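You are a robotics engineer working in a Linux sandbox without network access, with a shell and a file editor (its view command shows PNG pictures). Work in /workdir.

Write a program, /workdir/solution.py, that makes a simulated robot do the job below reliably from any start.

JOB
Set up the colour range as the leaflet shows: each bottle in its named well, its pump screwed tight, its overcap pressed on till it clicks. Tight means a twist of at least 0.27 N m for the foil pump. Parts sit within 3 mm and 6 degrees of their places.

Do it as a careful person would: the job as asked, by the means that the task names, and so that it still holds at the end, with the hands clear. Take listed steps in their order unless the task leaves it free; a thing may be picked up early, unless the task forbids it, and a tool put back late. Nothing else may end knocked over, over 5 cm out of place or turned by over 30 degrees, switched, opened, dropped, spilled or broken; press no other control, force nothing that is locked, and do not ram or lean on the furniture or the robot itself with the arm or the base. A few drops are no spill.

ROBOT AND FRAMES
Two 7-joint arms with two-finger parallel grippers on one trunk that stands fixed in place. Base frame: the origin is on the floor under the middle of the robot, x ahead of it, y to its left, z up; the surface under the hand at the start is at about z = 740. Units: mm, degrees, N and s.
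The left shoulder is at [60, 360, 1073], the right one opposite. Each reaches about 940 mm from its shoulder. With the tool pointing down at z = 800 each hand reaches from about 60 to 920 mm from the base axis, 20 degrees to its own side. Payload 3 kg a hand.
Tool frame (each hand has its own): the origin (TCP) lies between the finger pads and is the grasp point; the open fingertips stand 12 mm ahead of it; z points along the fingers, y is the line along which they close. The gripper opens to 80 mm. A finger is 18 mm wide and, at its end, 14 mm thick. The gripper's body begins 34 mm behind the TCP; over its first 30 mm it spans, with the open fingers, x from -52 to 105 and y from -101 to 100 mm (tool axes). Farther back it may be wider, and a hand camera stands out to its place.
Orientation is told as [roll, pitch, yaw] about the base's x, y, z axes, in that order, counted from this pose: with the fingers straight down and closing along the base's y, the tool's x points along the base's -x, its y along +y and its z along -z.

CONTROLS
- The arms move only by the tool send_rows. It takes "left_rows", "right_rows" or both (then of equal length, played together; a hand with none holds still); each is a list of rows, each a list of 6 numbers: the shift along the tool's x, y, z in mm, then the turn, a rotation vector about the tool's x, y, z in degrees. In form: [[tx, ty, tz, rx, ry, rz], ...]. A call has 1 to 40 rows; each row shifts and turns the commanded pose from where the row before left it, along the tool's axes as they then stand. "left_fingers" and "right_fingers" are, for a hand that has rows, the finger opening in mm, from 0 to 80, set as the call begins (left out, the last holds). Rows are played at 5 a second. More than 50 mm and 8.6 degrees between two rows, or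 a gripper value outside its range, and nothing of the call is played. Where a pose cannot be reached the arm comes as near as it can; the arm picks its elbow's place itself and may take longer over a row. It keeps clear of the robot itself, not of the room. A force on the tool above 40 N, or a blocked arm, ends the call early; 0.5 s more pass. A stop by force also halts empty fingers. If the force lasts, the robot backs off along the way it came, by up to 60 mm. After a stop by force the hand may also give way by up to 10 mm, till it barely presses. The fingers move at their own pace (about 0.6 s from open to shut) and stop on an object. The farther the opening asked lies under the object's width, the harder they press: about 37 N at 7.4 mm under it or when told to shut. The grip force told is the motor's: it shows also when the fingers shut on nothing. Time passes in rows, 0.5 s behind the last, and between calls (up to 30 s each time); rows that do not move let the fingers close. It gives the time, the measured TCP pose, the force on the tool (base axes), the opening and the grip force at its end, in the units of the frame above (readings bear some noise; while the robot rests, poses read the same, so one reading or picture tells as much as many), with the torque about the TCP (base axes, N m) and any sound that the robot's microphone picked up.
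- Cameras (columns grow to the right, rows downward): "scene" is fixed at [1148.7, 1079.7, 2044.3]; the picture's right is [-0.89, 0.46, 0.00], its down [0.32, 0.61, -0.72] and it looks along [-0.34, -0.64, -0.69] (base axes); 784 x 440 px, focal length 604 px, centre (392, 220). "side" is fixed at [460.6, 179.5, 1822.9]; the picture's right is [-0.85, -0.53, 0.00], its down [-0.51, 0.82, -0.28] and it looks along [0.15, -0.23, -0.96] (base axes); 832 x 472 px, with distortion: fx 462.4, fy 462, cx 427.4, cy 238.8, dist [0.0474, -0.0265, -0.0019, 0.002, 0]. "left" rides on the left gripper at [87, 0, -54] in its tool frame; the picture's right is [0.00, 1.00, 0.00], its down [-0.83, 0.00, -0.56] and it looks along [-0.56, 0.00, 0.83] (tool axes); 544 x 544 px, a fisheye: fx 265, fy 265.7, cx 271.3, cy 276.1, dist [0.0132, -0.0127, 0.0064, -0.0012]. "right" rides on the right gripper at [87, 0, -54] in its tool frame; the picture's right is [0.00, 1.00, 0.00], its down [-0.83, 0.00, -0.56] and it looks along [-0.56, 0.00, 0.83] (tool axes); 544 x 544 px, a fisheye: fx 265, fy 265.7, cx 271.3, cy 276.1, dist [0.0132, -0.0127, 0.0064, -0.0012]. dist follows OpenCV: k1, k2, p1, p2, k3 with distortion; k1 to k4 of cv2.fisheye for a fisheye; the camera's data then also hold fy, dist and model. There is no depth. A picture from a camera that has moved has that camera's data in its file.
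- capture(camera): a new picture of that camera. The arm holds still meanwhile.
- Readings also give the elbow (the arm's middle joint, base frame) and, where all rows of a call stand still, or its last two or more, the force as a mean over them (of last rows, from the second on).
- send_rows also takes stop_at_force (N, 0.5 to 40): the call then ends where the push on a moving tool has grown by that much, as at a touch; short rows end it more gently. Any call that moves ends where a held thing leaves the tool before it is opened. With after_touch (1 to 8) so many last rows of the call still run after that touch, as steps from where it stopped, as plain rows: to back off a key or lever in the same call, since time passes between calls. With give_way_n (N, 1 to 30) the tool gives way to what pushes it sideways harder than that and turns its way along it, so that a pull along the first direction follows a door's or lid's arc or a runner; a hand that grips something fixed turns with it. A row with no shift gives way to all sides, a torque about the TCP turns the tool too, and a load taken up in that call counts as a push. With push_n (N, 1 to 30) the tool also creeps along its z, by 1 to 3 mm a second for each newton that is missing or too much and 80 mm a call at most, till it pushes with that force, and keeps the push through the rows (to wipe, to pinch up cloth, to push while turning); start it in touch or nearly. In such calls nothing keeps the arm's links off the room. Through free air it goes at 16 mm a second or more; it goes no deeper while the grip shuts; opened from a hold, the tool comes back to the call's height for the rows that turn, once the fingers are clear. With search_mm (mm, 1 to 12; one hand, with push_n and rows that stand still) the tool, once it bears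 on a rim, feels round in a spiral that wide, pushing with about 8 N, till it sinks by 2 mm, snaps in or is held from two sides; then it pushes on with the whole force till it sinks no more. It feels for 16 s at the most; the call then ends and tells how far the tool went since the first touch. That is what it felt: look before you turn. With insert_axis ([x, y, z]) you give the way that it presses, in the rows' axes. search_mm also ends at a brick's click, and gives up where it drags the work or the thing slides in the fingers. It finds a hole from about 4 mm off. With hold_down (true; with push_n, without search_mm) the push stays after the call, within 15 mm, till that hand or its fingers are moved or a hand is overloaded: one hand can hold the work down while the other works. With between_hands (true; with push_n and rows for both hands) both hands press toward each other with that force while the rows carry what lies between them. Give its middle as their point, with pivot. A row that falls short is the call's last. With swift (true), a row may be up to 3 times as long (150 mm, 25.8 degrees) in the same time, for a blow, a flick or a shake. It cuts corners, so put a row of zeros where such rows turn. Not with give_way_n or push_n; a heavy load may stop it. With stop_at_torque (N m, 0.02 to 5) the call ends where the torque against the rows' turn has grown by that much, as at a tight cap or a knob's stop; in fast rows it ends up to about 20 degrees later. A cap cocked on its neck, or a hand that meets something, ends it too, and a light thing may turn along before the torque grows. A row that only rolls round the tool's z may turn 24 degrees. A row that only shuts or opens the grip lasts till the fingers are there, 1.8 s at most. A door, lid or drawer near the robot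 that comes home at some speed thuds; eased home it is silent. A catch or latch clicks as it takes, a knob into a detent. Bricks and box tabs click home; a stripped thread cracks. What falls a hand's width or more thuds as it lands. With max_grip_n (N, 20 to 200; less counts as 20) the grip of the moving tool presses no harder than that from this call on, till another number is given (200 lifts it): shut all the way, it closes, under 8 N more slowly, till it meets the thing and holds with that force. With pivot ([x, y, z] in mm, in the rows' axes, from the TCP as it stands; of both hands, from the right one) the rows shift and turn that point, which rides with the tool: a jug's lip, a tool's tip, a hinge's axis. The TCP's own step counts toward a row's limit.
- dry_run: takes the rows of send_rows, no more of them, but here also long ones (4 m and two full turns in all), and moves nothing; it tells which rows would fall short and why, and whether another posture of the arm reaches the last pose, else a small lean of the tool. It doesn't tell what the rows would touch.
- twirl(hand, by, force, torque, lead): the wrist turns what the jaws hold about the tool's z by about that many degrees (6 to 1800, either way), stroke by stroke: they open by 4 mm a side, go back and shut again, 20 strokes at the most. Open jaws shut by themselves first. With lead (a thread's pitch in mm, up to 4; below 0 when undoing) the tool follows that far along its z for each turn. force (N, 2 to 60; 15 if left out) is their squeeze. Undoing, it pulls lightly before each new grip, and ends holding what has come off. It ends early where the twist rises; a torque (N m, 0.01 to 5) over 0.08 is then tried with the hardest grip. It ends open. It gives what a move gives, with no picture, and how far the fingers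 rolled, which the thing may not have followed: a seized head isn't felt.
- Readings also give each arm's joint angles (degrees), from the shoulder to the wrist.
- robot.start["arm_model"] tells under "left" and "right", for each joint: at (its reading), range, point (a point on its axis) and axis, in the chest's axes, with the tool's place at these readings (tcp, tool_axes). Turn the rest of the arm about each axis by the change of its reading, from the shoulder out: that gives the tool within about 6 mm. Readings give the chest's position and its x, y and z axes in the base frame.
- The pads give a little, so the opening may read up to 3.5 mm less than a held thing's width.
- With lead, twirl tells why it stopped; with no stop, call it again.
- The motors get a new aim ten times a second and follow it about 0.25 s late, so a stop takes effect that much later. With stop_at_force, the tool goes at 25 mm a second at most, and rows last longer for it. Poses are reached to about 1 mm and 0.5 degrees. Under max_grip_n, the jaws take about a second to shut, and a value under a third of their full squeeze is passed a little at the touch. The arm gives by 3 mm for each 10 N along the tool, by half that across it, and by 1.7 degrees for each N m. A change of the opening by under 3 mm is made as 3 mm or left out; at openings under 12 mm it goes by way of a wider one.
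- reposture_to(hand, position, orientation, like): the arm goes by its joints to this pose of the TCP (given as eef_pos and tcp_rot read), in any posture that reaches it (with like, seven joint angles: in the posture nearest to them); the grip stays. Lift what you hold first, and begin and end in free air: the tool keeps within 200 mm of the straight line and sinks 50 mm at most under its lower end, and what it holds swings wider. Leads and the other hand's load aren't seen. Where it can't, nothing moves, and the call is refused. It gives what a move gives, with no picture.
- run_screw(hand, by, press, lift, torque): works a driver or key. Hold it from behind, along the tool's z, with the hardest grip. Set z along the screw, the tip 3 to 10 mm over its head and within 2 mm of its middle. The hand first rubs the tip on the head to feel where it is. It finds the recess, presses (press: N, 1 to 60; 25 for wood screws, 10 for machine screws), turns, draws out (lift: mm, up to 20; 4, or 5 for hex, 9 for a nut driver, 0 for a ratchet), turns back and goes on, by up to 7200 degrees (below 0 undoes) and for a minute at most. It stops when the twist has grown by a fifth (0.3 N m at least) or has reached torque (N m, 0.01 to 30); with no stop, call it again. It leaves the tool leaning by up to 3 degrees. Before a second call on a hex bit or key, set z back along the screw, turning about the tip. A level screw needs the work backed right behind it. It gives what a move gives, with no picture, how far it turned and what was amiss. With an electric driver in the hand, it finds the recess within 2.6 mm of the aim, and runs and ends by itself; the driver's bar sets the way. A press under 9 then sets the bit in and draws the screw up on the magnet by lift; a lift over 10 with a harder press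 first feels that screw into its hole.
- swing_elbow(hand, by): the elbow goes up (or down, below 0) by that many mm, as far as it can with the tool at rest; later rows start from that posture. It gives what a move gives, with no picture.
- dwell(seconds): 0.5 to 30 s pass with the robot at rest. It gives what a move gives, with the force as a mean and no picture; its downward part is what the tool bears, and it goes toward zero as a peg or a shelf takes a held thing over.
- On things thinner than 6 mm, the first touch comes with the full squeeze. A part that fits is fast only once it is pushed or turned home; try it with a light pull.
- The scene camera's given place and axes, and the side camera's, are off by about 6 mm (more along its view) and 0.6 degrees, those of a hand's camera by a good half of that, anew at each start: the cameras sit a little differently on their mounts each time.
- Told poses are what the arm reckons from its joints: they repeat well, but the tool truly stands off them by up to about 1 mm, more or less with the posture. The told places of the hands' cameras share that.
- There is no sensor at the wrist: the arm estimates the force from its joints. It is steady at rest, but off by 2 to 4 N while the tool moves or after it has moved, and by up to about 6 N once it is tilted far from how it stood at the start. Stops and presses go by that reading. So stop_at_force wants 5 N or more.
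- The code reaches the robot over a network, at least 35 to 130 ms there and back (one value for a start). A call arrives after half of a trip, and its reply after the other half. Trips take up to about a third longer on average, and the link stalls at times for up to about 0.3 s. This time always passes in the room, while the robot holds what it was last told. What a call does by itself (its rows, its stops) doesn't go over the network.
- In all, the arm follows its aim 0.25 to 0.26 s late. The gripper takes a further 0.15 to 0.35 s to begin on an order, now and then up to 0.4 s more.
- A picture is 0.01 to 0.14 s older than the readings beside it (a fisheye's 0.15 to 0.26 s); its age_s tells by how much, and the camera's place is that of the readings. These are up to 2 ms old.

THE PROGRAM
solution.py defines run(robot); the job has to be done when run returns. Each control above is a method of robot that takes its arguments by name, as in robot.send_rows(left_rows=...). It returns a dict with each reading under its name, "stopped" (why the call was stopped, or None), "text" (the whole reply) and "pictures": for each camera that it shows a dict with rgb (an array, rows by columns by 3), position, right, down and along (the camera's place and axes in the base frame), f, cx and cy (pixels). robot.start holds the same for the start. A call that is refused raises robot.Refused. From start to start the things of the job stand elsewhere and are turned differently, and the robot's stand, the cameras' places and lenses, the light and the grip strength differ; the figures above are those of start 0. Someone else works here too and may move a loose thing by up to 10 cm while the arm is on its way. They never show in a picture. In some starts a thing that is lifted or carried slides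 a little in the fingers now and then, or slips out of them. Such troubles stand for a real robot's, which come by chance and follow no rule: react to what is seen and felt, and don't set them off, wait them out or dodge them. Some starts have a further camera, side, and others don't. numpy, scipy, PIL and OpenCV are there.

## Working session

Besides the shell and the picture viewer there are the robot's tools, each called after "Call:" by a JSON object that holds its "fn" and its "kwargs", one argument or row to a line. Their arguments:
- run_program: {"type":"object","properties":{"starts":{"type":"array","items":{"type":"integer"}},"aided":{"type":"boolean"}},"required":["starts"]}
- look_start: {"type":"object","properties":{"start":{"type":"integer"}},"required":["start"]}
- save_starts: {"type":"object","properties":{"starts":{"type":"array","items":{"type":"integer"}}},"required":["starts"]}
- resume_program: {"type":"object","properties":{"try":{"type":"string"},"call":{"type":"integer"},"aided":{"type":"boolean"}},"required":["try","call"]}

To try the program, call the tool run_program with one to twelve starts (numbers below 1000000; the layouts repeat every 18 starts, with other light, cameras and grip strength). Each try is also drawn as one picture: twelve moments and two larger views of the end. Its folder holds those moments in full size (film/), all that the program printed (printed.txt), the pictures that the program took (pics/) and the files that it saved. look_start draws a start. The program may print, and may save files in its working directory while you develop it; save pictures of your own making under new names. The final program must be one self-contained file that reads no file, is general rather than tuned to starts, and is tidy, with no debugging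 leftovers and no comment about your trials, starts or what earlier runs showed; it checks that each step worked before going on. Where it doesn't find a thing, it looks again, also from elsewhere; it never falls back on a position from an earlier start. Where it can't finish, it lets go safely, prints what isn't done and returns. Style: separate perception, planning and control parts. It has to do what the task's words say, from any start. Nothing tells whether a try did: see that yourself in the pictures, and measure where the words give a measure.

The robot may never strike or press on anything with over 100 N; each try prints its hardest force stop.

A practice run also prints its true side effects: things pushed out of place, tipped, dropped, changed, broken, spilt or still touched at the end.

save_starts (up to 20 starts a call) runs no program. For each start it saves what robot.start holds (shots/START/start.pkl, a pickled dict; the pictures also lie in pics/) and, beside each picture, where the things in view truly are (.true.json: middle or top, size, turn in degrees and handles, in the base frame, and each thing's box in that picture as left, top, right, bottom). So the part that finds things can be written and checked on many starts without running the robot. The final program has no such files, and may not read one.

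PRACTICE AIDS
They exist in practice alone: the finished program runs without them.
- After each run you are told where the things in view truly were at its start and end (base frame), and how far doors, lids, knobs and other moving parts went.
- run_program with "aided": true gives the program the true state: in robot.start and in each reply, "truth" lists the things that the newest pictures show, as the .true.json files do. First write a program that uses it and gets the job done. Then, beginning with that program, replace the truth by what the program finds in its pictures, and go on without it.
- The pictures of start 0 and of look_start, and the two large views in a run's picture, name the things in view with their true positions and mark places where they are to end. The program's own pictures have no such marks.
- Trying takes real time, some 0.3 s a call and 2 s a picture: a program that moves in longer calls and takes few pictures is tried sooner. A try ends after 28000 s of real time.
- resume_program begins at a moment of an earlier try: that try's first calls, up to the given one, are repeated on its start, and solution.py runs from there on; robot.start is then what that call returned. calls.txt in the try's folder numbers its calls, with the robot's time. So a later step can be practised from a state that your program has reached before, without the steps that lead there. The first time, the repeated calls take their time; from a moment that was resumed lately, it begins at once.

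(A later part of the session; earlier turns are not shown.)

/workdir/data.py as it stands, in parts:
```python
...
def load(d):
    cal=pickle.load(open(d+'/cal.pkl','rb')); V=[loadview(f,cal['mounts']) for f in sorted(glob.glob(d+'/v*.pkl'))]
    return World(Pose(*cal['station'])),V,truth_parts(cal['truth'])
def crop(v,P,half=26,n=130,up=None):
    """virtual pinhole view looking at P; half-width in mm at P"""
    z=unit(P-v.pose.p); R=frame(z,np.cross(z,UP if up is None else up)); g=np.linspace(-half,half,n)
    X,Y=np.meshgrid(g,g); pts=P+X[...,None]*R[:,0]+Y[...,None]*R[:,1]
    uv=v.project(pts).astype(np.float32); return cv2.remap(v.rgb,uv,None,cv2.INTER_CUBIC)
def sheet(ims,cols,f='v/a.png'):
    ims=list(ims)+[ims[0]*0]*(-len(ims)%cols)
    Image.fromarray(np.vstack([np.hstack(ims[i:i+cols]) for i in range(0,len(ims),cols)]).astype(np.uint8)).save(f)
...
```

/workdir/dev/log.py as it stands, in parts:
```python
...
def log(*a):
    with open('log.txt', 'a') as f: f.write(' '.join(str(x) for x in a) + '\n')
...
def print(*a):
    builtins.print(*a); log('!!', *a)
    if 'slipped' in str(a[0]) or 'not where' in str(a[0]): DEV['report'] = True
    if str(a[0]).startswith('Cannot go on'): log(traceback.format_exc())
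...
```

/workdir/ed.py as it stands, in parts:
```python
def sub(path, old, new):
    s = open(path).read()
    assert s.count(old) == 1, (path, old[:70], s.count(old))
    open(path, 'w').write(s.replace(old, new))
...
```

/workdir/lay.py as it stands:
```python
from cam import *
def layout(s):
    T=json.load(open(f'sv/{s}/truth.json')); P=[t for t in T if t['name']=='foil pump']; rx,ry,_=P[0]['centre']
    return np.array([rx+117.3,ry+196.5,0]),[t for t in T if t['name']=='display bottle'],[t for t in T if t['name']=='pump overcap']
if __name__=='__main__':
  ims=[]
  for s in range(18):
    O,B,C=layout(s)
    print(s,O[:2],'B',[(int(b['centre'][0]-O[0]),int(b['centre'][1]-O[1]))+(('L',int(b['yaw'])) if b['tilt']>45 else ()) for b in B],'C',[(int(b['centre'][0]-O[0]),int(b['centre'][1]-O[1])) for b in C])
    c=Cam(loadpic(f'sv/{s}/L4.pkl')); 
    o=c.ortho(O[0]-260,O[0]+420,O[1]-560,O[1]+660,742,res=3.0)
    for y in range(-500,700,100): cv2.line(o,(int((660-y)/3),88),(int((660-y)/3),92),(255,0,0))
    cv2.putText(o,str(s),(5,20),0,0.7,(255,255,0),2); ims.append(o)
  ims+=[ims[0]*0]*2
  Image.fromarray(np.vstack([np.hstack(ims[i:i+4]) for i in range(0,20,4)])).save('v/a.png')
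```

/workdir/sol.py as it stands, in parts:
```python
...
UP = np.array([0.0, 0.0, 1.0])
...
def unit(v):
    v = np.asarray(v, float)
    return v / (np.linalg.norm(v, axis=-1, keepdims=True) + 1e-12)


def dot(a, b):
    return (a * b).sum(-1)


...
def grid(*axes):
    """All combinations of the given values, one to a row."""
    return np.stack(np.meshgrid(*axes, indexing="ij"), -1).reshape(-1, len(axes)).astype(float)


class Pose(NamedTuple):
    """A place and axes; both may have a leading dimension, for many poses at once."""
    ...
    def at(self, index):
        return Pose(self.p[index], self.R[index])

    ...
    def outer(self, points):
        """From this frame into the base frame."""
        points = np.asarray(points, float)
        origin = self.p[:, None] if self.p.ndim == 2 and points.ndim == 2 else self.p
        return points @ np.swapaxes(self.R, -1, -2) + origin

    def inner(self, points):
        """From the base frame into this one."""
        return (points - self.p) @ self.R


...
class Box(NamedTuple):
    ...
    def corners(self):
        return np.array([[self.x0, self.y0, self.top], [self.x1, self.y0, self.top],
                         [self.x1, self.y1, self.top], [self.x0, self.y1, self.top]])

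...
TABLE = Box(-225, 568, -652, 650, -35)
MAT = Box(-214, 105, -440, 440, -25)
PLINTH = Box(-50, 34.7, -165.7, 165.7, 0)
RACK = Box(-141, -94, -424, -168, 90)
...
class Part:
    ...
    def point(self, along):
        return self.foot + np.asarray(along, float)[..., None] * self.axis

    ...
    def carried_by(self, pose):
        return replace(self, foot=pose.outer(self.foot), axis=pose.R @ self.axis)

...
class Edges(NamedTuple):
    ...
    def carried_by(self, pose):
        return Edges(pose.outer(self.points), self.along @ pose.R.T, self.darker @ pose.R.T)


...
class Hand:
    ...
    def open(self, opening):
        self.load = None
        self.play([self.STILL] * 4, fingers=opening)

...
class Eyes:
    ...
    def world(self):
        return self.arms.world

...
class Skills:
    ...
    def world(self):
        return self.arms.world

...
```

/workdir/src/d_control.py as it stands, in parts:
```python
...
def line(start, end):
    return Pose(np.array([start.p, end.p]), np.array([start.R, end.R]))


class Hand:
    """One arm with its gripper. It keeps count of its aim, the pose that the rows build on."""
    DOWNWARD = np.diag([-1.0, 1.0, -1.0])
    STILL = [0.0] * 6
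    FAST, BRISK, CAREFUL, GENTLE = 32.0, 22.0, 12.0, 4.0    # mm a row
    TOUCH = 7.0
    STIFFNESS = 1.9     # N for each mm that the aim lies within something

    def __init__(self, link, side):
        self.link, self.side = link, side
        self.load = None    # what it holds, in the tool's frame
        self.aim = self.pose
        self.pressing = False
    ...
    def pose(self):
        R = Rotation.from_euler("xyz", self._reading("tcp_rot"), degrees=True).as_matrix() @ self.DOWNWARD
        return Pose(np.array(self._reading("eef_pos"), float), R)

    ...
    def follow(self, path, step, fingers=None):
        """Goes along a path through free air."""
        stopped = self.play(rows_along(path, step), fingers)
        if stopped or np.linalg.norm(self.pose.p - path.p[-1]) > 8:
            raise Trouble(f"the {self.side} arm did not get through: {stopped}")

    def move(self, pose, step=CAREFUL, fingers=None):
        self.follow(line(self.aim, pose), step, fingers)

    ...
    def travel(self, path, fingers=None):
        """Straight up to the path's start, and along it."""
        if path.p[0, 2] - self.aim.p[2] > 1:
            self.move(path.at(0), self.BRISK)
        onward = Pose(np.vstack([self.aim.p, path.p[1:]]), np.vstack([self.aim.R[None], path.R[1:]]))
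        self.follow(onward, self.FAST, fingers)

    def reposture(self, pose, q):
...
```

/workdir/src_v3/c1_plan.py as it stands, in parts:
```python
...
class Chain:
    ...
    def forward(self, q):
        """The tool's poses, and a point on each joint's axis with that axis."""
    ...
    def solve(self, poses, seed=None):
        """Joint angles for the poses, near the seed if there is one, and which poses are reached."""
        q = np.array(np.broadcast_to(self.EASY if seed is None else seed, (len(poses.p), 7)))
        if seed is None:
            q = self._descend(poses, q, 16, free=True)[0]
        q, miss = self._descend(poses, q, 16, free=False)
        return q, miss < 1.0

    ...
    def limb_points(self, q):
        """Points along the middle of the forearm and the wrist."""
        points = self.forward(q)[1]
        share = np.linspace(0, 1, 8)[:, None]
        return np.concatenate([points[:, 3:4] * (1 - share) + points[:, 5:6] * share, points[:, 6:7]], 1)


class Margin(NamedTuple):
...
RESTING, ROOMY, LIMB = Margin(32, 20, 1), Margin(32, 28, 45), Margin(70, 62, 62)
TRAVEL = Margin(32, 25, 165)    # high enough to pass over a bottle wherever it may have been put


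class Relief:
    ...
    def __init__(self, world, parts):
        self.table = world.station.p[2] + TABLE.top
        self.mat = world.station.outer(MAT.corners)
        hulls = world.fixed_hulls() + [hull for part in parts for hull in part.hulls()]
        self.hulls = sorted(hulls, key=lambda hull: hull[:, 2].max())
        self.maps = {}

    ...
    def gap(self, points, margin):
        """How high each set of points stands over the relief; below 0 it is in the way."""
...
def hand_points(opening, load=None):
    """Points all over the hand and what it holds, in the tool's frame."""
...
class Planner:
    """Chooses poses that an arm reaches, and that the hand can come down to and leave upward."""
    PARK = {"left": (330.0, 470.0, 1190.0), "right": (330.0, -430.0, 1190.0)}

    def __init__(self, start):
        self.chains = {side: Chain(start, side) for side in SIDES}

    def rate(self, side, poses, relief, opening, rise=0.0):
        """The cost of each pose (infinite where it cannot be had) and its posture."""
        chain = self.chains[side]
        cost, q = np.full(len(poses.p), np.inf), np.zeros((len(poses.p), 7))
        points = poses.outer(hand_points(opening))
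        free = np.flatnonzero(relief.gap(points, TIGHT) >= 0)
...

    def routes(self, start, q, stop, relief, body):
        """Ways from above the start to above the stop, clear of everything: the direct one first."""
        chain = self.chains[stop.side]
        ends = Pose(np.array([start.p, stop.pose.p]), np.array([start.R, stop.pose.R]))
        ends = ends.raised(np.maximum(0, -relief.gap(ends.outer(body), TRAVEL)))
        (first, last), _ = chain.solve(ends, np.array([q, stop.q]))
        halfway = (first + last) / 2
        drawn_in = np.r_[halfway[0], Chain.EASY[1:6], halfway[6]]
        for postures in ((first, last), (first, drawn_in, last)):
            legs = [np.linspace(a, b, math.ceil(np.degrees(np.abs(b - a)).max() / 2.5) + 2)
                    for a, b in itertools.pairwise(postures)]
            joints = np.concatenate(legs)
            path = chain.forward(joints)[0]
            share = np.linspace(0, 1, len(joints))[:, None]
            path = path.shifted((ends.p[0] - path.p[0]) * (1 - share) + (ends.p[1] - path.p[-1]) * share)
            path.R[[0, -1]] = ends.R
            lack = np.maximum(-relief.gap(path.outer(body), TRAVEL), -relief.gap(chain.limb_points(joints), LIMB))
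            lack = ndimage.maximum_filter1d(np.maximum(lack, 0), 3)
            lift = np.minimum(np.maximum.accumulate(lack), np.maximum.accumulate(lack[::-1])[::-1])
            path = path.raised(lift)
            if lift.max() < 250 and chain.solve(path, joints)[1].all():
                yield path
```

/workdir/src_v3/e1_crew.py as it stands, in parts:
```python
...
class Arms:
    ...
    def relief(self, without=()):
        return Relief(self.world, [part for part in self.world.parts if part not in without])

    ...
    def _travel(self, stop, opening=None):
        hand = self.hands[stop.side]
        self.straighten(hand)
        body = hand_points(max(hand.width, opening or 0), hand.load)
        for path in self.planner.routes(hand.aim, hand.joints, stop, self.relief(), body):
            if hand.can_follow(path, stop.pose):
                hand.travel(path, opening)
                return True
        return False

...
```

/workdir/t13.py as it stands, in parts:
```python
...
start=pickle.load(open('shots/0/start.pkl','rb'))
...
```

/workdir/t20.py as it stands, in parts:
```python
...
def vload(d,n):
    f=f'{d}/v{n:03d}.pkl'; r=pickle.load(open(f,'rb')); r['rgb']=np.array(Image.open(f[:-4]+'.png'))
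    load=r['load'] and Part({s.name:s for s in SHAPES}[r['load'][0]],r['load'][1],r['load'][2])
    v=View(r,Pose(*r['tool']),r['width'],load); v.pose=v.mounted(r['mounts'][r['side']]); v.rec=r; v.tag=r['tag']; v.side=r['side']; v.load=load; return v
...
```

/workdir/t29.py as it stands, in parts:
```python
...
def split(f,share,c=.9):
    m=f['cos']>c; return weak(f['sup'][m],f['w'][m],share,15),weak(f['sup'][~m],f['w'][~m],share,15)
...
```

```bash
cd /workdir && cat data.py | head -60; cat t20.py | head -40; cat t21.py | head -30; grep -nE "INJECT|UNFOUND|search_near" runs/031_start*/log.txt | grep -iE "pump" | cut -c1-190 | awk '!seen[$1 $5 $6 $7]++' | head -50
```

```text
from sol import *
import pickle,glob,time
from PIL import Image
np.set_printoptions(precision=1,suppress=True,linewidth=200)
SH={'display bottle':BOTTLE,'foil pump':PUMP,'pump overcap':CAP}
def truth_parts(T):
    out=[];nb=0
    for t in T:
        shape=SH.get(t['name'])
        if shape is None: continue
        c=np.array(t['centre'],float)+[0,0,.5]; axis=UP.copy() if t['tilt']<45 else -heading(t['yaw']) if shape is CAP else heading(90.*round(t['yaw']/90)%180*-1+90+(t['yaw']+45)%90-45)
        out.append(Part(shape,c-axis*(-36 if shape is PUMP else shape.top/2),axis))
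        if shape is BOTTLE: out[-1].colour=WELL_NAMES[nb%5]; nb+=1
    return out
def loadview(f,mounts=None):
    r=pickle.load(open(f,'rb')); r['rgb']=np.array(Image.open(f[:-4]+'.png')); v=View(r,Pose(*r['tool']),r['width'])
    v.pose=v.mounted((mounts or r['mounts'])[r['side']]); v.rec=r; v.tag=r['tag']; v.side=r['side']; return v
def load(d):
    cal=pickle.load(open(d+'/cal.pkl','rb')); V=[loadview(f,cal['mounts']) for f in sorted(glob.glob(d+'/v*.pkl'))]
    return World(Pose(*cal['station'])),V,truth_parts(cal['truth'])
def crop(v,P,half=26,n=130,up=None):
    """virtual pinhole view looking at P; half-width in mm at P"""
    z=unit(P-v.pose.p); R=frame(z,np.cross(z,UP if up is None else up)); g=np.linspace(-half,half,n)
    X,Y=np.meshgrid(g,g); pts=P+X[...,None]*R[:,0]+Y[...,None]*R[:,1]
    uv=v.project(pts).astype(np.float32); return cv2.remap(v.rgb,uv,None,cv2.INTER_CUBIC)
def sheet(ims,cols,f='v/a.png'):
    ims=list(ims)+[ims[0]*0]*(-len(ims)%cols)
    Image.fromarray(np.vstack([np.hstack(ims[i:i+cols]) for i in range(0,len(ims),cols)]).astype(np.uint8)).save(f)
RUNS=sorted(glob.glob('runs/019_start*'))
def overlay(v,part,half=80,n=400,spacing=3,gain=1.5,centre=None,up=None):
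    P=part.middle if centre is None else centre
    z=unit(P-v.pose.p); R=frame(z,np.cross(z,UP if up is None else up)); im=crop(v,P,half,n,up).astype(float); im=np.clip((im-np.median(im))*gain+110,0,255).astype(np.uint8)
    pts,_,w=contour(part,v.pose.p,spacing); w=w[None]; q=(pts-v.pose.p)@R; q=q[:,:2]/q[:,2:]*np.linalg.norm(P-v.pose.p)
    for (x,y),k in zip((q+half)/(2*half)*(n-1),w[0]):
        if k>0.05: cv2.circle(im,(int(round(x)),int(round(y))),1,(255,0,0) if k>0.7 else (0,255,0),-1)
    return im
def tparts(T):
    """true parts; axis from tilt/yaw only for upright or lying ones"""
    out=[]
    for t in T:
        shape=SH.get(t['name'])
        if shape is None: continue
        c=np.array(t['centre'],float); z=t['foot_top_z']
        if t['tilt']<20:
            foot=np.array([c[0],c[1],c[2]+{BOTTLE:-62,PUMP:36,CAP:-14}[shape]]); p=Part(shape,foot)
        else: p=truth_parts([t])[0]
        p.t=t; out.append(p)
    return out
def views(d,nums): return [loadview(f'{d}/v{n:03d}.pkl') for n in nums]
def nearest(v,shape,P=None):
    P=v.tool.p if P is None else P
    return min((p for p in tparts(v.rec['truth']) if p.shape is shape),key=lambda p:np.linalg.norm(p.middle[:2]-P[:2]))
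from data import *
import sys
def vload(d,n):
    f=f'{d}/v{n:03d}.pkl'; r=pickle.load(open(f,'rb')); r['rgb']=np.array(Image.open(f[:-4]+'.png'))
    load=r['load'] and Part({s.name:s for s in SHAPES}[r['load'][0]],r['load'][1],r['load'][2])
    v=View(r,Pose(*r['tool']),r['width'],load); v.pose=v.mounted(r['mounts'][r['side']]); v.rec=r; v.tag=r['tag']; v.side=r['side']; v.load=load; return v
def believed(v): return [Part({s.name:s for s in SHAPES}[n],f,a,c) for n,f,a,c in v.rec['parts']]
if __name__=='__main__':
    d='runs/030_start46'; ims=[]
    for n,shape,half in ((104,CAP,30),(105,CAP,30),(37,BOTTLE,80),(38,BOTTLE,80)):
        v=vload(d,n); t=nearest(v,shape); print(v.rec['mounts'][v.side]); ims.append(overlay(v,t,half,400,3 if half<50 else 6))
    v=vload(d,106); t=v.loads[0]; ims.append(overlay(v,t,30)); 
    v=vload(d,107); t=nearest(v,PUMP); ims.append(overlay(v,t,45)); 
    ims.append(cv2.resize(vload(d,105).rgb,(400,400))); ims.append(cv2.resize(vload(d,38).rgb,(400,400)))
    sheet(ims,4)
from t20 import *
from lay import layout
import os
RUN={s:f'runs/030_start{s}' for s in (36,37,38,39,40,41,43,44,46,47,50,52)}
def allviews(d): return [vload(d,int(f[-7:-4])) for f in sorted(glob.glob(d+'/v*.pkl'))]
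if __name__=='__main__':
  np.set_printoptions(precision=2)
  for s in map(int,sys.argv[1:]):
    V=allviews(RUN[s]); last=V[-1]; st=Pose(*last.rec['station']); O=layout(s%18)[0]
    print(s,'station err',st.p-O-[0,0,775],'yaw %.2f'%bearing(st.R[:,0]))
    near={k:[v for v in V[:20] if v.side==k][:5] for k in SIDES}
    def close(v):
        c=st.outer(WELLS); px=v.project(c); return v.sees(px).sum()>=2 and np.linalg.norm(c-v.pose.p,axis=1).min()<230 and sum(n=='bottle' and abs(f[2]-758)<2 and a[2]>.9 for n,f,a,_ in v.rec['parts'])<3
    more={k:[v for v in V[20:] if v.side==k and close(v)][:8] for k in SIDES}
    st2,m2,mis=calibrate(st,{k:near[k]+more[k] for k in SIDES})
    print('   with close: station err',st2.p-O-[0,0,775],[len(more[k]) for k in SIDES],np.array(mis))
    for k in SIDES: print('  ',k,last.rec['mounts'][k],'->',m2[k])
runs/031_start56/log.txt:239:!! UNFOUND pump overcap [544.0, 243.0, 761.0] local [-210.2, 273.2, -14.0] tilt 89 yaw -178.0 [750.0, 773.0]
runs/031_start56/log.txt:345:!! UNFOUND pump overcap [544.0, 243.0, 761.0] local [-210.2, 273.2, -14.0] tilt 89 yaw -178.0 [750.0, 773.0]
runs/031_start56/log.txt:420:!! UNFOUND pump overcap [544.0, 243.0, 761.0] local [-210.2, 273.2, -14.0] tilt 89 yaw -178.0 [750.0, 773.0]
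runs/031_start56/log.txt:762:!! UNFOUND pump overcap [544.0, 243.0, 761.0] local [-210.2, 273.2, -14.0] tilt 89 yaw -178.0 [750.0, 773.0]
runs/031_start56/log.txt:809:!! INJECT pump [-117.6, -195.7, 200.0]
runs/031_start56/log.txt:850:!! UNFOUND pump overcap [544.0, 243.0, 761.0] local [-210.2, 273.2, -14.0] tilt 89 yaw -178.0 [750.0, 773.0]
runs/031_start56/log.txt:1296:!! INJECT pump [-118.3, -345.3, 190.0]
runs/031_start56/log.txt:1361:!! UNFOUND pump overcap [544.0, 243.0, 761.0] local [-210.2, 273.2, -14.0] tilt 88 yaw 180.0 [749.0, 773.0]
runs/031_start56/log.txt:1682:!! UNFOUND pump overcap [544.0, 243.0, 761.0] local [-210.2, 273.2, -14.0] tilt 88 yaw 180.0 [749.0, 773.0]
runs/031_start58/log.txt:363:!! INJECT pump [-117.4, -195.3, 167.7]
runs/031_start58/log.txt:384:!! UNFOUND foil pump [553.0, -218.0, 850.0] local [-102.5, -188.0, 75.0] tilt 47 yaw -86.0 [791.0, 910.0]
runs/031_start58/log.txt:733:!! INJECT pump [-119.5, -246.6, 201.2]
runs/031_start58/log.txt:768:!! UNFOUND foil pump [553.0, -218.0, 850.0] local [-102.5, -188.0, 75.0] tilt 47 yaw -86.0 [791.0, 910.0]
runs/031_start58/log.txt:867:!! INJECT pump [-79.6, -251.8, 272.9]
runs/031_start58/log.txt:914:!! UNFOUND foil pump [530.0, -242.0, 834.0] local [-125.6, -212.0, 59.0] tilt 20 yaw -86.0 [766.0, 903.0]
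runs/031_start58/log.txt:1330:!! UNFOUND foil pump [530.0, -242.0, 834.0] local [-125.6, -212.0, 59.0] tilt 20 yaw -86.0 [766.0, 903.0]
runs/031_start58/log.txt:1331:!! UNFOUND pump overcap [684.0, 521.0, 752.0] local [29.7, 550.8, -23.0] tilt 90 yaw -10.0 [739.0, 764.0]
runs/031_start58/log.txt:1396:!! UNFOUND foil pump [530.0, -242.0, 834.0] local [-125.6, -212.0, 59.0] tilt 20 yaw -86.0 [766.0, 903.0]
runs/031_start58/log.txt:1397:!! UNFOUND pump overcap [684.0, 521.0, 752.0] local [29.7, 550.8, -23.0] tilt 90 yaw -10.0 [739.0, 764.0]
runs/031_start58/log.txt:1398:!! UNFOUND pump overcap [378.0, 17.0, 12.0] local [-277.1, 47.3, -763.0] tilt 90 yaw -173.0 [-1.0, 24.0]
runs/031_start58/log.txt:1493:!! UNFOUND foil pump [530.0, -242.0, 834.0] local [-125.6, -212.0, 59.0] tilt 20 yaw -86.0 [766.0, 903.0]
runs/031_start58/log.txt:1494:!! UNFOUND pump overcap [378.0, 17.0, 12.0] local [-277.1, 47.3, -763.0] tilt 90 yaw -173.0 [-1.0, 24.0]
runs/031_start58/log.txt:2059:!! UNFOUND foil pump [530.0, -242.0, 834.0] local [-125.6, -212.0, 59.0] tilt 20 yaw -86.0 [766.0, 903.0]
runs/031_start58/log.txt:2060:!! UNFOUND pump overcap [378.0, 17.0, 12.0] local [-277.1, 47.3, -763.0] tilt 90 yaw -173.0 [-1.0, 24.0]
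runs/031_start58/log.txt:2100:!! UNFOUND foil pump [530.0, -242.0, 834.0] local [-125.6, -212.0, 59.0] tilt 20 yaw -86.0 [766.0, 903.0]
runs/031_start58/log.txt:2101:!! UNFOUND pump overcap [378.0, 17.0, 12.0] local [-277.1, 47.3, -763.0] tilt 90 yaw -173.0 [-1.0, 24.0]
runs/031_start58/log.txt:2376:!! UNFOUND foil pump [530.0, -242.0, 834.0] local [-125.6, -212.0, 59.0] tilt 20 yaw -86.0 [766.0, 903.0]
runs/031_start58/log.txt:2377:!! UNFOUND pump overcap [378.0, 17.0, 12.0] local [-277.1, 47.3, -763.0] tilt 90 yaw -173.0 [-1.0, 24.0]
runs/031_start58/log.txt:2418:!! UNFOUND foil pump [530.0, -242.0, 834.0] local [-125.6, -212.0, 59.0] tilt 20 yaw -86.0 [766.0, 903.0]
runs/031_start58/log.txt:2419:!! UNFOUND pump overcap [378.0, 17.0, 12.0] local [-277.1, 47.3, -763.0] tilt 90 yaw -173.0 [-1.0, 24.0]
runs/031_start58/log.txt:2485:!! UNFOUND foil pump [530.0, -242.0, 834.0] local [-125.6, -212.0, 59.0] tilt 20 yaw -86.0 [766.0, 903.0]
runs/031_start58/log.txt:2486:!! UNFOUND pump overcap [378.0, 17.0, 12.0] local [-277.1, 47.3, -763.0] tilt 90 yaw -173.0 [-1.0, 24.0]
runs/031_start61/log.txt:315:!! INJECT pump [-118.1, -195.6, 264.1]
runs/031_start61/log.txt:558:!! INJECT pump [-118.9, -346.3, 212.6]
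runs/031_start61/log.txt:604:!! INJECT pump [-119.1, -346.2, 190.9]
runs/031_start61/log.txt:996:!! UNFOUND pump overcap [651.0, 251.0, 762.0] local [46.8, 280.4, -13.0] tilt 90 yaw -50.0 [746.0, 777.0]
runs/031_start63/log.txt:463:!! INJECT pump [-11.5, 11.0, 276.7]
runs/031_start63/log.txt:498:!! UNFOUND foil pump [654.0, -59.0, 851.0] local [-0.6, 70.2, 76.0] tilt 1 yaw -38.0 [784.0, 917.0]
runs/031_start63/log.txt:563:!! INJECT pump [-5.4, 66.7, 228.3]
runs/031_start63/log.txt:629:!! INJECT pump [-62.1, -173.1, 271.1]
runs/031_start63/log.txt:649:!! UNFOUND foil pump [470.0, 3.0, 764.0] local [-184.4, 132.6, -11.0] tilt 90 yaw -84.0 [746.0, 782.0]
runs/031_start63/log.txt:650:!! UNFOUND pump overcap [479.0, 22.0, 762.0] local [-175.4, 151.6, -13.0] tilt 90 yaw 98.0 [749.0, 774.0]
runs/031_start63/log.txt:1353:!! UNFOUND foil pump [470.0, 3.0, 764.0] local [-184.4, 132.6, -11.0] tilt 90 yaw -84.0 [746.0, 782.0]
runs/031_start63/log.txt:1486:!! UNFOUND foil pump [470.0, 1.0, 764.0] local [-184.4, 130.6, -11.0] tilt 90 yaw -85.0 [747.0, 780.0]
runs/031_start63/log.txt:1487:!! UNFOUND pump overcap [479.0, 22.0, 762.0] local [-175.4, 151.6, -13.0] tilt 90 yaw 98.0 [749.0, 774.0]
runs/031_start63/log.txt:1532:!! UNFOUND foil pump [470.0, 1.0, 764.0] local [-184.4, 130.6, -11.0] tilt 90 yaw -85.0 [747.0, 780.0]
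runs/031_start63/log.txt:1597:!! UNFOUND foil pump [471.0, 2.0, 764.0] local [-183.4, 131.6, -11.0] tilt 90 yaw -85.0 [747.0, 780.0]
runs/031_start63/log.txt:1705:!! UNFOUND foil pump [473.0, 2.0, 764.0] local [-181.4, 131.6, -11.0] tilt 90 yaw -86.0 [747.0, 780.0]
runs/031_start63/log.txt:1769:!! UNFOUND foil pump [474.0, 3.0, 764.0] local [-180.4, 132.6, -11.0] tilt 90 yaw -87.0 [747.0, 780.0]
runs/031_start66/log.txt:454:!! INJECT pump [-32.3, -26.7, 265.0]
```

```bash
cd /workdir && cat > t30.py <<'EOF'
from t21 import *
ims=[]
for d,P,lo in (('runs/031_start58',[553,-218,850],360),('runs/031_start58',[530,-242,834],900),('runs/031_start63',[470,3,764],640)):
    import re
    L=open(d+'/log.txt').read().split('\n')
    ns=[int(l.split()[1]) for l in L[lo:] if l.startswith('   pic')][:4]
    for n in ns:
        v=vload(d,n); ims.append(crop(v,np.array(P,float),110,380))
sheet(ims,4)
EOF
python t30.py
```

```text
(no output)
```

View /workdir/v/a.png

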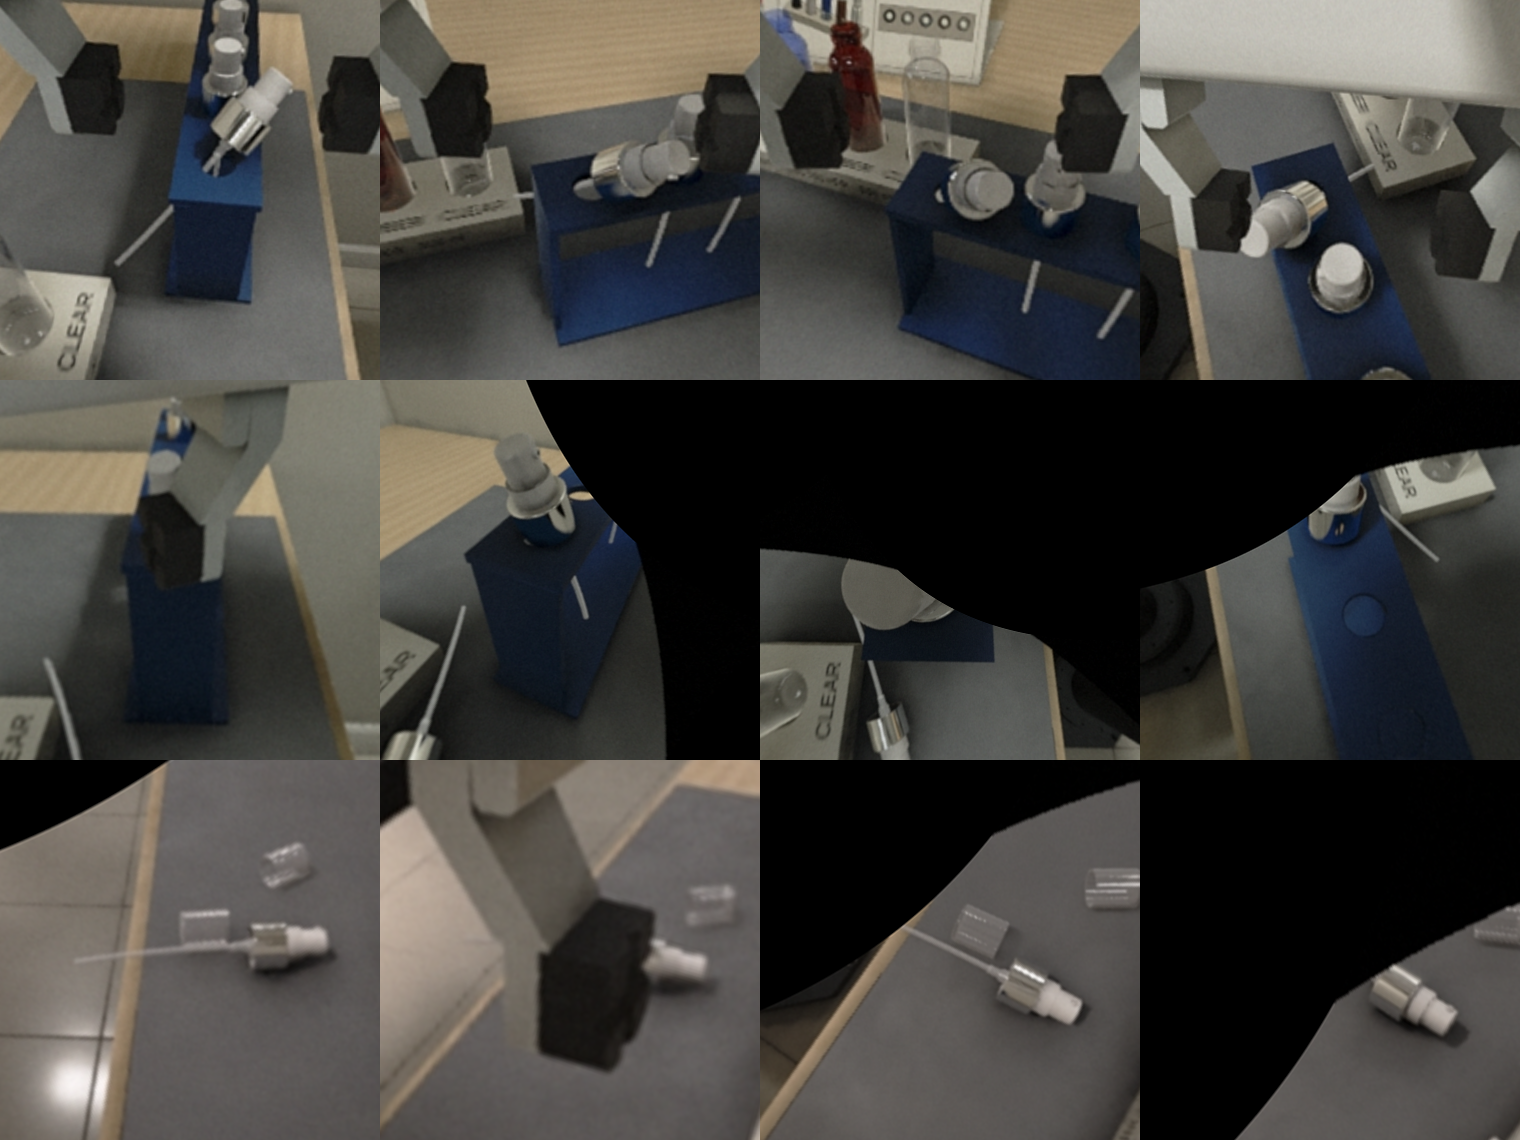

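```bash
cd /workdir && cp -r src src_v4 && cat ed.py && cat > e1.py <<'EOF'
from ed import *
sub('src/c1_plan.py','''TRAVEL = Margin(32, 25, 165)    # high enough to pass over a bottle wherever it may have been put
''','''CARRYING = Margin(16, 16, 18)   # so low that a part that slips out does not fall far
TRAVEL = Margin(32, 25, 165)    # high enough to pass over a bottle wherever it may have been put
''')
sub('src/c1_plan.py','''        self.table = world.station.p[2] + TABLE.top
''','''        self.station, self.table = world.station, world.station.p[2] + TABLE.top
''')
sub('src/c1_plan.py','''    def routes(self, start, q, stop, relief, body):
''','''    def low_routes(self, start, q, stop, relief, body):
        """Ways on which a load stays close over the ground, round things and off the table's edge: the best first."""
        chain, steps = self.chains[stop.side], np.arange(61)
        joints = np.linspace(q, stop.q, len(steps))
        swept = chain.forward(joints)[0]
        straight = Pose(np.linspace(start.p, stop.pose.p, len(steps)), np.array([start.R, *swept.R[1:-1], stop.pose.R]))
        points, limbs = straight.outer(body), chain.limb_points(joints) + (straight.p - swept.p)[:, None]
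        lanes = 5.0 * np.arange(-32, 33)[:, None] * unit(np.cross(UP, stop.pose.p - start.p))
        lifts = -np.array([np.minimum(relief.gap(points + lane, CARRYING), relief.gap(limbs + lane, LIMB)) for lane in lanes])
        bends = np.array([np.interp(steps, [0, 12, 30, 48, 60], row) for row in np.eye(5)[1:4]])
        chosen = np.rint(grid(*[np.arange(-32, 33, 4)] * 3) @ bends).astype(int) + 32
        places = straight.p + lanes[chosen] + lifts[chosen, steps, None] * UP
        places[..., 2] = ndimage.grey_closing(ndimage.maximum_filter1d(places[..., 2], 3), (1, 9))
        falls = places[..., 2] - straight.p[:, 2] + points[..., 2].min(1) - relief.table
        brink = np.maximum(0, TABLE.x0 + 90 - relief.station.inner(places)[..., 0])
        costs = dot(np.linalg.norm(np.diff(places, axis=1), axis=-1), (50 + falls + 2 * brink)[:, 1:])
        for index in np.argsort(costs)[[0, 10, 40, 150]]:
            path = Pose(places[index], straight.R)
            postures, reached = chain.solve(path, joints)
            if reached.all() and relief.gap(chain.limb_points(postures), LIMB).min() > -12:
                yield path

    def routes(self, start, q, stop, relief, body):
''')
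sub('src/e1_crew.py','''        body = hand_points(max(hand.width, opening or 0), hand.load)
        for path in self.planner.routes(hand.aim, hand.joints, stop, self.relief(), body):
''','''        ask = hand.aim, hand.joints, stop, self.relief(), hand_points(max(hand.width, opening or 0), hand.load)
        for path in itertools.chain(self.planner.low_routes(*ask) if hand.load else (), self.planner.routes(*ask)):
''')
sub('src/d_control.py','''        if path.p[0, 2] - self.aim.p[2] > 1:
            self.move(path.at(0), self.BRISK)
        onward = Pose(np.vstack([self.aim.p, path.p[1:]]), np.vstack([self.aim.R[None], path.R[1:]]))
        self.follow(onward, self.FAST, fingers)
''','''        if path.p[0, 2] - self.aim.p[2] > 1:
            self.move(path.at(0), self.LADEN if self.load else self.BRISK)
        onward = Pose(np.vstack([self.aim.p, path.p[1:]]), np.vstack([self.aim.R[None], path.R[1:]]))
        self.follow(onward, self.LADEN if self.load else self.FAST, fingers)
''')
sub('src/d_control.py','''FAST, BRISK, CAREFUL, GENTLE = 32.0, 22.0, 12.0, 4.0    # mm a row''','''FAST, BRISK, LADEN, CAREFUL, GENTLE = 32.0, 22.0, 16.0, 12.0, 4.0    # mm a row''')
EOF
python e1.py && python build.py && cat > t31.py <<'EOF'
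import sys,sol,numpy as np
from PIL import Image, ImageDraw
PATHS=[]
_t=sol.Hand.travel
def travel(self,path,fingers=None):
    if self.load is not None:
        PATHS.append((self.load.shape.name,np.array([self.load.carried_by(path.at(i)).middle for i in range(len(path.p))]),np.array([np.vstack(self.load.carried_by(path.at(i)).hulls())[:,2].min() for i in range(len(path.p))]),len(path.p)==61,[np.vstack(p.hulls()) for p in W[0].parts],W[0].station))
    return _t(self,path,fingers)
sol.Hand.travel=travel
W=[]
import t13
_w=t13.world_of
def world_of(s): W[:]=[_w(s)]; return W[0]
t13.world_of=world_of
exec(open('jobsim.py').read())
ims=[]
for name,mid,low,islow,hulls,st in PATHS:
    im=Image.new('RGB',(500,240),'white'); d=ImageDraw.Draw(im)
    def px(p): l=st.inner(p); return [(250-y*.5,130-x*.5) for x,y,_ in np.atleast_2d(l)]
    for b in (TABLE,MAT,PLINTH,RACK): d.line(px(st.outer(b.corners[[0,1,2,3,0]])),fill='grey')
    for h in hulls: d.point(px(h),fill='black')
    P=px(mid)
    for a,b,z in zip(P,P[1:],low): d.line([a,b],fill=(int(np.clip((z-765)*2,0,255)),0,int(np.clip(255-(z-765)*2,0,255))),width=3)
    d.line([(200+i*4,60-(z-750)*.3) for i,z in enumerate(low)],fill='green'); d.text((2,2),f'{name} {"low" if islow else "HIGH"} max {low.max()-750:.0f} mean {low.mean()-750:.0f}',fill='black')
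    ims.append(np.array(im))
from data import sheet
sheet(ims[:24],3)
print('high',sum(not p[3] for p in PATHS),'of',len(PATHS))
EOF
python t31.py 1
```

```text
def sub(path, old, new):
    s = open(path).read()
    assert s.count(old) == 1, (path, old[:70], s.count(old))
    open(path, 'w').write(s.replace(old, new))
def between(path, first, after, new):
    s = open(path).read()
    a = s.index(first); b = s.index(after, a) if after else len(s)
    open(path, 'w').write(s[:a] + new + s[b:])
2294 lines
1 b[l -15 0.5] b[l -15 0.4] b[r 30 0.7] b[r -30 0.8] b*[l 60 1.8] b[r 0 0.2] RP p[r 0 5.1] p[r 0 1.9] RP p[r 0 1.8] p[r 0 1.8] p[r 0 1.8] RP o[l -68 1.9] o[r -45 1.7] o[l -45 3.5] o[l -52 5.0] o*[l 105 6.6] o[r -52 1.9] RP !!The colour range is set up. rows 3017 calls 393 bad 0 t 30
high 0 of 17
```

View /workdir/v/a.png

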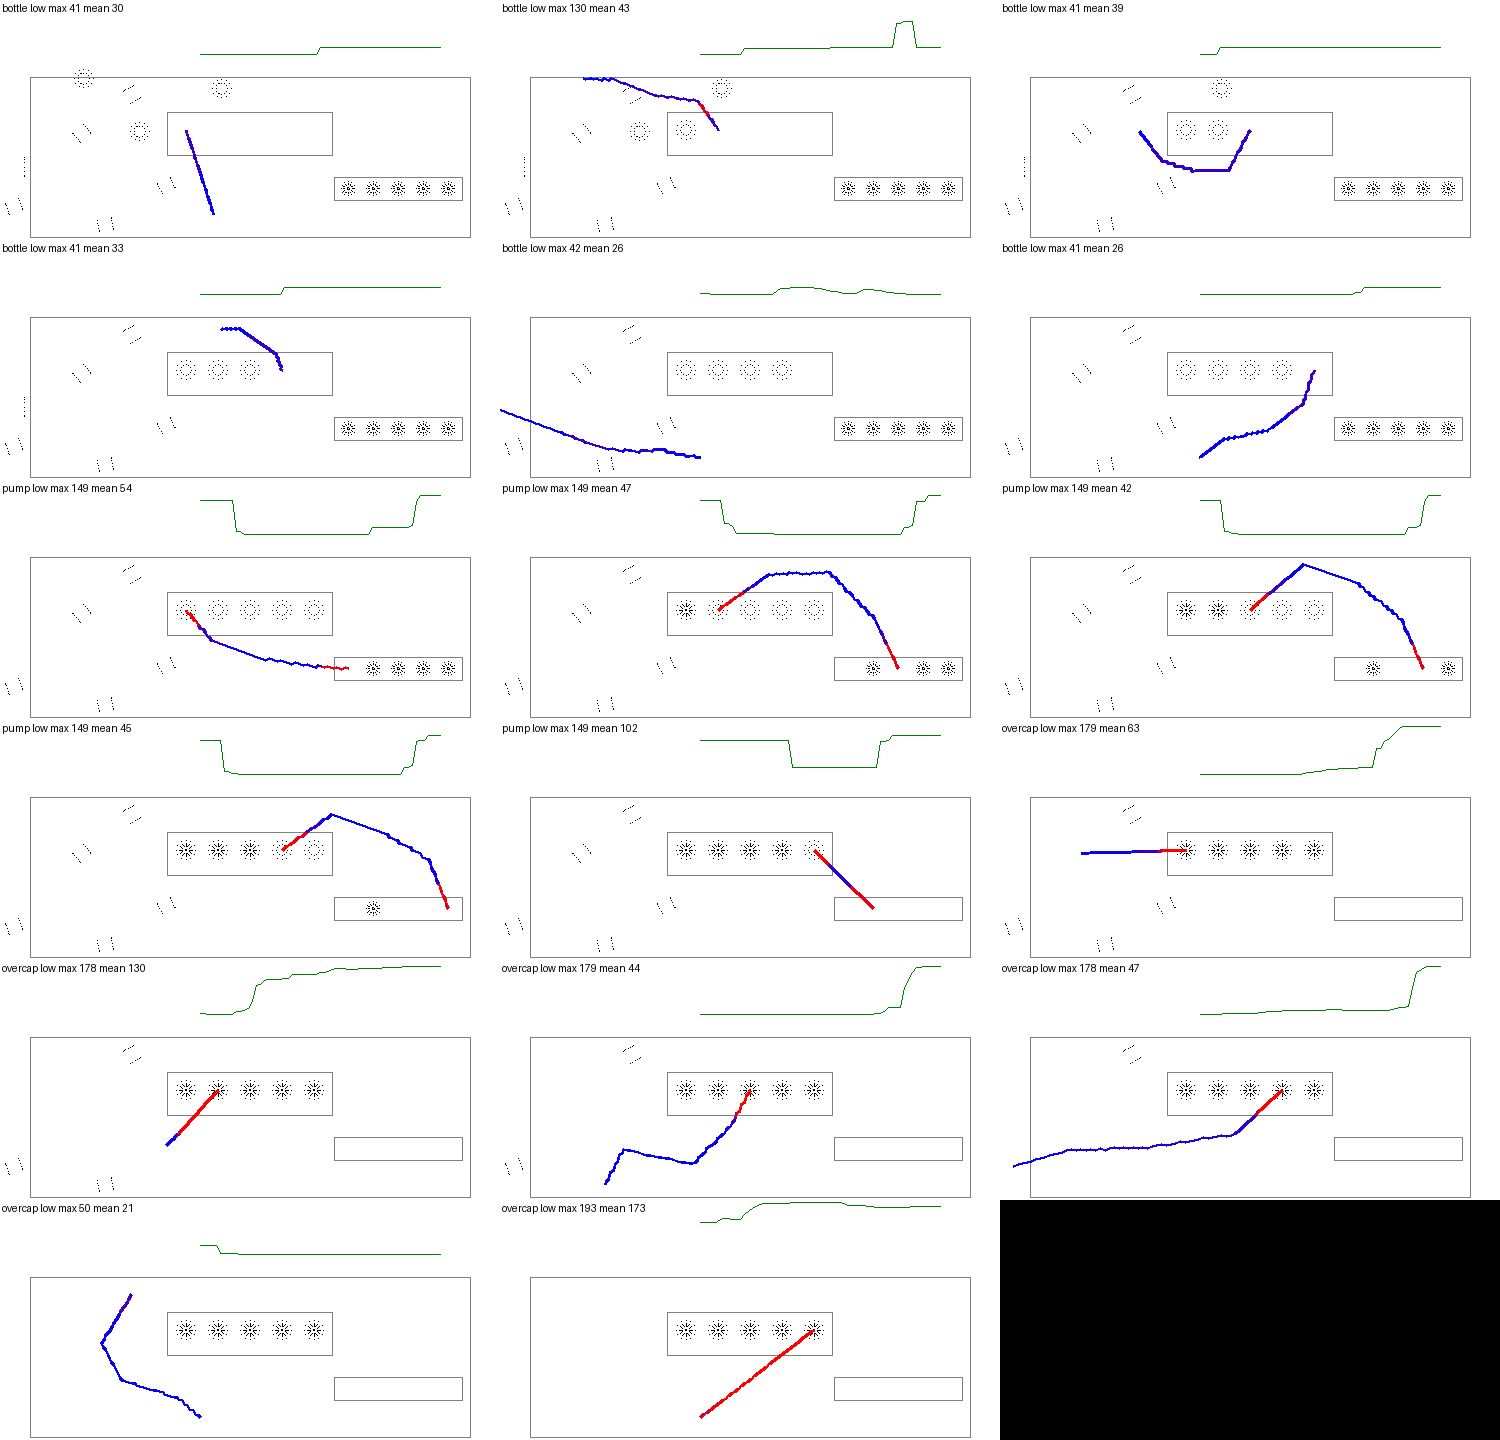

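```bash
cd /workdir && cat > e1.py <<'EOF'
from ed import *
sub('src/c1_plan.py','''        brink = np.maximum(0, TABLE.x0 + 90 - relief.station.inner(places)[..., 0])
        costs = dot(np.linalg.norm(np.diff(places, axis=1), axis=-1), (50 + falls + 2 * brink)[:, 1:])
''','''        awkward = np.interp(relief.station.inner(places)[..., 0], *self.AWKWARD)
        costs = dot(np.linalg.norm(np.diff(places, axis=1), axis=-1), (50 + falls + awkward)[:, 1:])
''')
sub('src/c1_plan.py','''        places = straight.p + lanes[chosen] + lifts[chosen, steps, None] * UP
''','''        places = straight.p + (lanes[33] * chosen[..., None]) + lifts[np.rint(chosen).astype(int) + 32, steps, None] * UP
''')
sub('src/c1_plan.py','''        chosen = np.rint(grid(*[np.arange(-32, 33, 4)] * 3) @ bends).astype(int) + 32
''','''        chosen = grid(*[np.arange(-32, 33, 4)] * 3) @ bends
''')
sub('src/c1_plan.py','''"right": (330.0, -430.0, 1190.0)}
''','''"right": (330.0, -430.0, 1190.0)}
    AWKWARD = (-400, -135, -50, 50), (500, 0, 0, 90)    # how bad a fall is by the station's x: at the brink, at the leaflet
''')
EOF
python e1.py; cat t13.py | head -30; cat lay.py | head -30; python - <<'EOF'
import json
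print(json.load(open('shots/3/pics/000_scene.true.json')) if 0 else open(__import__('glob').glob('shots/3/pics/*scene.true.json')[0]).read()[:2500])
EOF
```

```text
from data import *
from lay import layout
import json,sys
start=pickle.load(open('shots/0/start.pkl','rb'))
def world_of(s):
    O,B,C=layout(s); w=World(Pose(np.array([O[0],O[1],775.]),np.eye(3)))
    T=json.load(open(f'sv/{s}/truth.json')); w.loose=truth_parts(T)
    w.leaflet=Pose(w.station.outer([150.,LY.get(s,0),-29.5]),turn(UP,0.))
    return w
LY={}
def show(t):
    if t is None: return 'none'
    g=t.grip.held; return f"{t.pick.side[0]} phi {np.degrees(np.arctan2(g.axis[0],-g.axis[2])) if abs(g.axis[1])<.5 else 999:.0f} cost {t.cost:.1f} pick {t.pick.cost:.1f}"
if __name__=='__main__':
  pl=Planner(start)
  for s in map(int,sys.argv[1:]):
    w=world_of(s); H=Handling(pl,w); t0=time.time()
    final=[p for well in w.wells for p in well.finished()]; R=Relief(w,final)
    print('layout',s,w.station.p[:2],'cap pick costs in final',[round(float(H.pick_cost(c,R)),1) for c in w.all_loose(CAP)])
    out=[]
    for b in w.all_loose(BOTTLE):
        well=w.wells[WELL_NAMES.index(b.colour)]; r=Relief(w,[p for p in w.parts if p is not b]); out.append(show(H.transfer(b,[well.seat(BOTTLE)],r,r)))
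    print('  B',out); out=[]
    for i,well in enumerate(w.wells):
        p=w.all_loose(PUMP)[i]; r=Relief(w,[q for q in final+w.all_loose(PUMP) if q is not p and q.shape is not CAP and not(q.shape is PUMP and np.linalg.norm((q.foot-well.floor)[:2])<5)])
        out.append(show(H.transfer(p,[well.finished()[1]],r,r)))
    print('  P',out); out=[]
    for i,well in enumerate(w.wells):
        r2=Relief(w,[q for q in final if q.shape is BOTTLE or np.linalg.norm((q.foot-well.floor)[:2])>5])
        out.append([round(float(t.cost),1) if t else None for t in (H.transfer(c,[well.finished()[2]],Relief(w,final+[q for q in w.all_loose(CAP) if q is not c]),r2) for c in w.all_loose(CAP))])
from cam import *
def layout(s):
    T=json.load(open(f'sv/{s}/truth.json')); P=[t for t in T if t['name']=='foil pump']; rx,ry,_=P[0]['centre']
    return np.array([rx+117.3,ry+196.5,0]),[t for t in T if t['name']=='display bottle'],[t for t in T if t['name']=='pump overcap']
if __name__=='__main__':
  ims=[]
  for s in range(18):
    O,B,C=layout(s)
    print(s,O[:2],'B',[(int(b['centre'][0]-O[0]),int(b['centre'][1]-O[1]))+(('L',int(b['yaw'])) if b['tilt']>45 else ()) for b in B],'C',[(int(b['centre'][0]-O[0]),int(b['centre'][1]-O[1])) for b in C])
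    c=Cam(loadpic(f'sv/{s}/L4.pkl')); 
    o=c.ortho(O[0]-260,O[0]+420,O[1]-560,O[1]+660,742,res=3.0)
    for y in range(-500,700,100): cv2.line(o,(int((660-y)/3),88),(int((660-y)/3),92),(255,0,0))
    cv2.putText(o,str(s),(5,20),0,0.7,(255,255,0),2); ims.append(o)
  ims+=[ims[0]*0]*2
  Image.fromarray(np.vstack([np.hstack(ims[i:i+4]) for i in range(0,20,4)])).save('v/a.png')
{"time_s": 0.0, "things": [{"name": "display bottle", "centre": [515.0, -237.0, 812.0], "size": [38.0, 38.0, 125.0], "yaw": -166.0, "tilt": 0, "foot_top_z": [750.0, 875.0], "box": [409, 230, 434, 290]}, {"name": "display bottle", "centre": [403.0, 243.0, 812.0], "size": [38.0, 38.0, 125.0], "yaw": -48.0, "tilt": 0, "foot_top_z": [750.0, 875.0], "box": [201, 118, 231, 175]}, {"name": "display bottle", "centre": [399.0, 117.0, 812.0], "size": [38.0, 38.0, 125.0], "yaw": -131.0, "tilt": 0, "foot_top_z": [750.0, 875.0], "box": [233, 151, 262, 209]}, {"name": "display bottle", "centre": [448.0, 41.0, 812.0], "size": [38.0, 38.0, 125.0], "yaw": 9.0, "tilt": 0, "foot_top_z": [750.0, 875.0], "box": [279, 160, 305, 219]}, {"name": "display bottle", "centre": [644.0, 299.0, 812.0], "size": [38.0, 38.0, 125.0], "yaw": -171.0, "tilt": 0, "foot_top_z": [750.0, 875.0], "box": [289, 62, 310, 115]}, {"name": "foil pump", "centre": [487.0, -326.0, 829.0], "size": [27.0, 27.0, 132.0], "yaw": -90.0, "tilt": 0, "foot_top_z": [763.0, 895.0], "box": [441, 267, 461, 319]}, {"name": "pump overcap", "centre": [599.0, 67.0, 761.0], "size": [23.0, 23.0, 28.0], "yaw": -171.0, "tilt": 90, "foot_top_z": [750.0, 773.0], "box": [341, 159, 357, 174]}, {"name": "foil pump", "centre": [487.0, -376.0, 829.0], "size": [27.0, 27.0, 132.0], "yaw": -90.0, "tilt": 0, "foot_top_z": [763.0, 895.0], "box": [466, 289, 487, 339]}, {"name": "pump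 overcap", "centre": [471.0, -81.0, 761.0], "size": [23.0, 23.0, 28.0], "yaw": -130.0, "tilt": 90, "foot_top_z": [750.0, 773.0], "box": [337, 231, 351, 248]}, {"name": "foil pump", "centre": [487.0, -426.0, 829.0], "size": [27.0, 27.0, 132.0], "yaw": -90.0, "tilt": 0, "foot_top_z": [763.0, 895.0], "box": [492, 310, 514, 361]}, {"name": "pump overcap", "centre": [518.0, -133.0, 761.0], "size": [23.0, 23.0, 28.0], "yaw": 33.0, "tilt": 90, "foot_top_z": [750.0, 773.0], "box": [374, 233, 390, 252]}, {"name": "foil pump", "centre": [487.0, -476.0, 829.0], "size": [27.0, 27.0, 132.0], "yaw": -90.0, "tilt": 0, "foot_top_z": [763.0, 895.0], "box": [519, 334, 543, 384]}, {"name": "pump overcap", "centre": [500.0, 111.0, 761.0], "size": [23.0, 23.0, 28.0], "yaw": 137.0, "tilt": 90, "foot_top_z": [750.0, 773.0]}, {"name": "foil pump", "centre": [487.0, -526.0, 829.0], "size": [27.0, 27.0, 132.0], "yaw": -90.0, "tilt": 0, "foot_top_z": [763.0, 895.0], "box": [546, 359, 574, 407]}, {"name": "pump overcap", "centre": [425.0, -83.0, 761.0], "size": [23.0, 23.0, 28.0], "yaw": 
```

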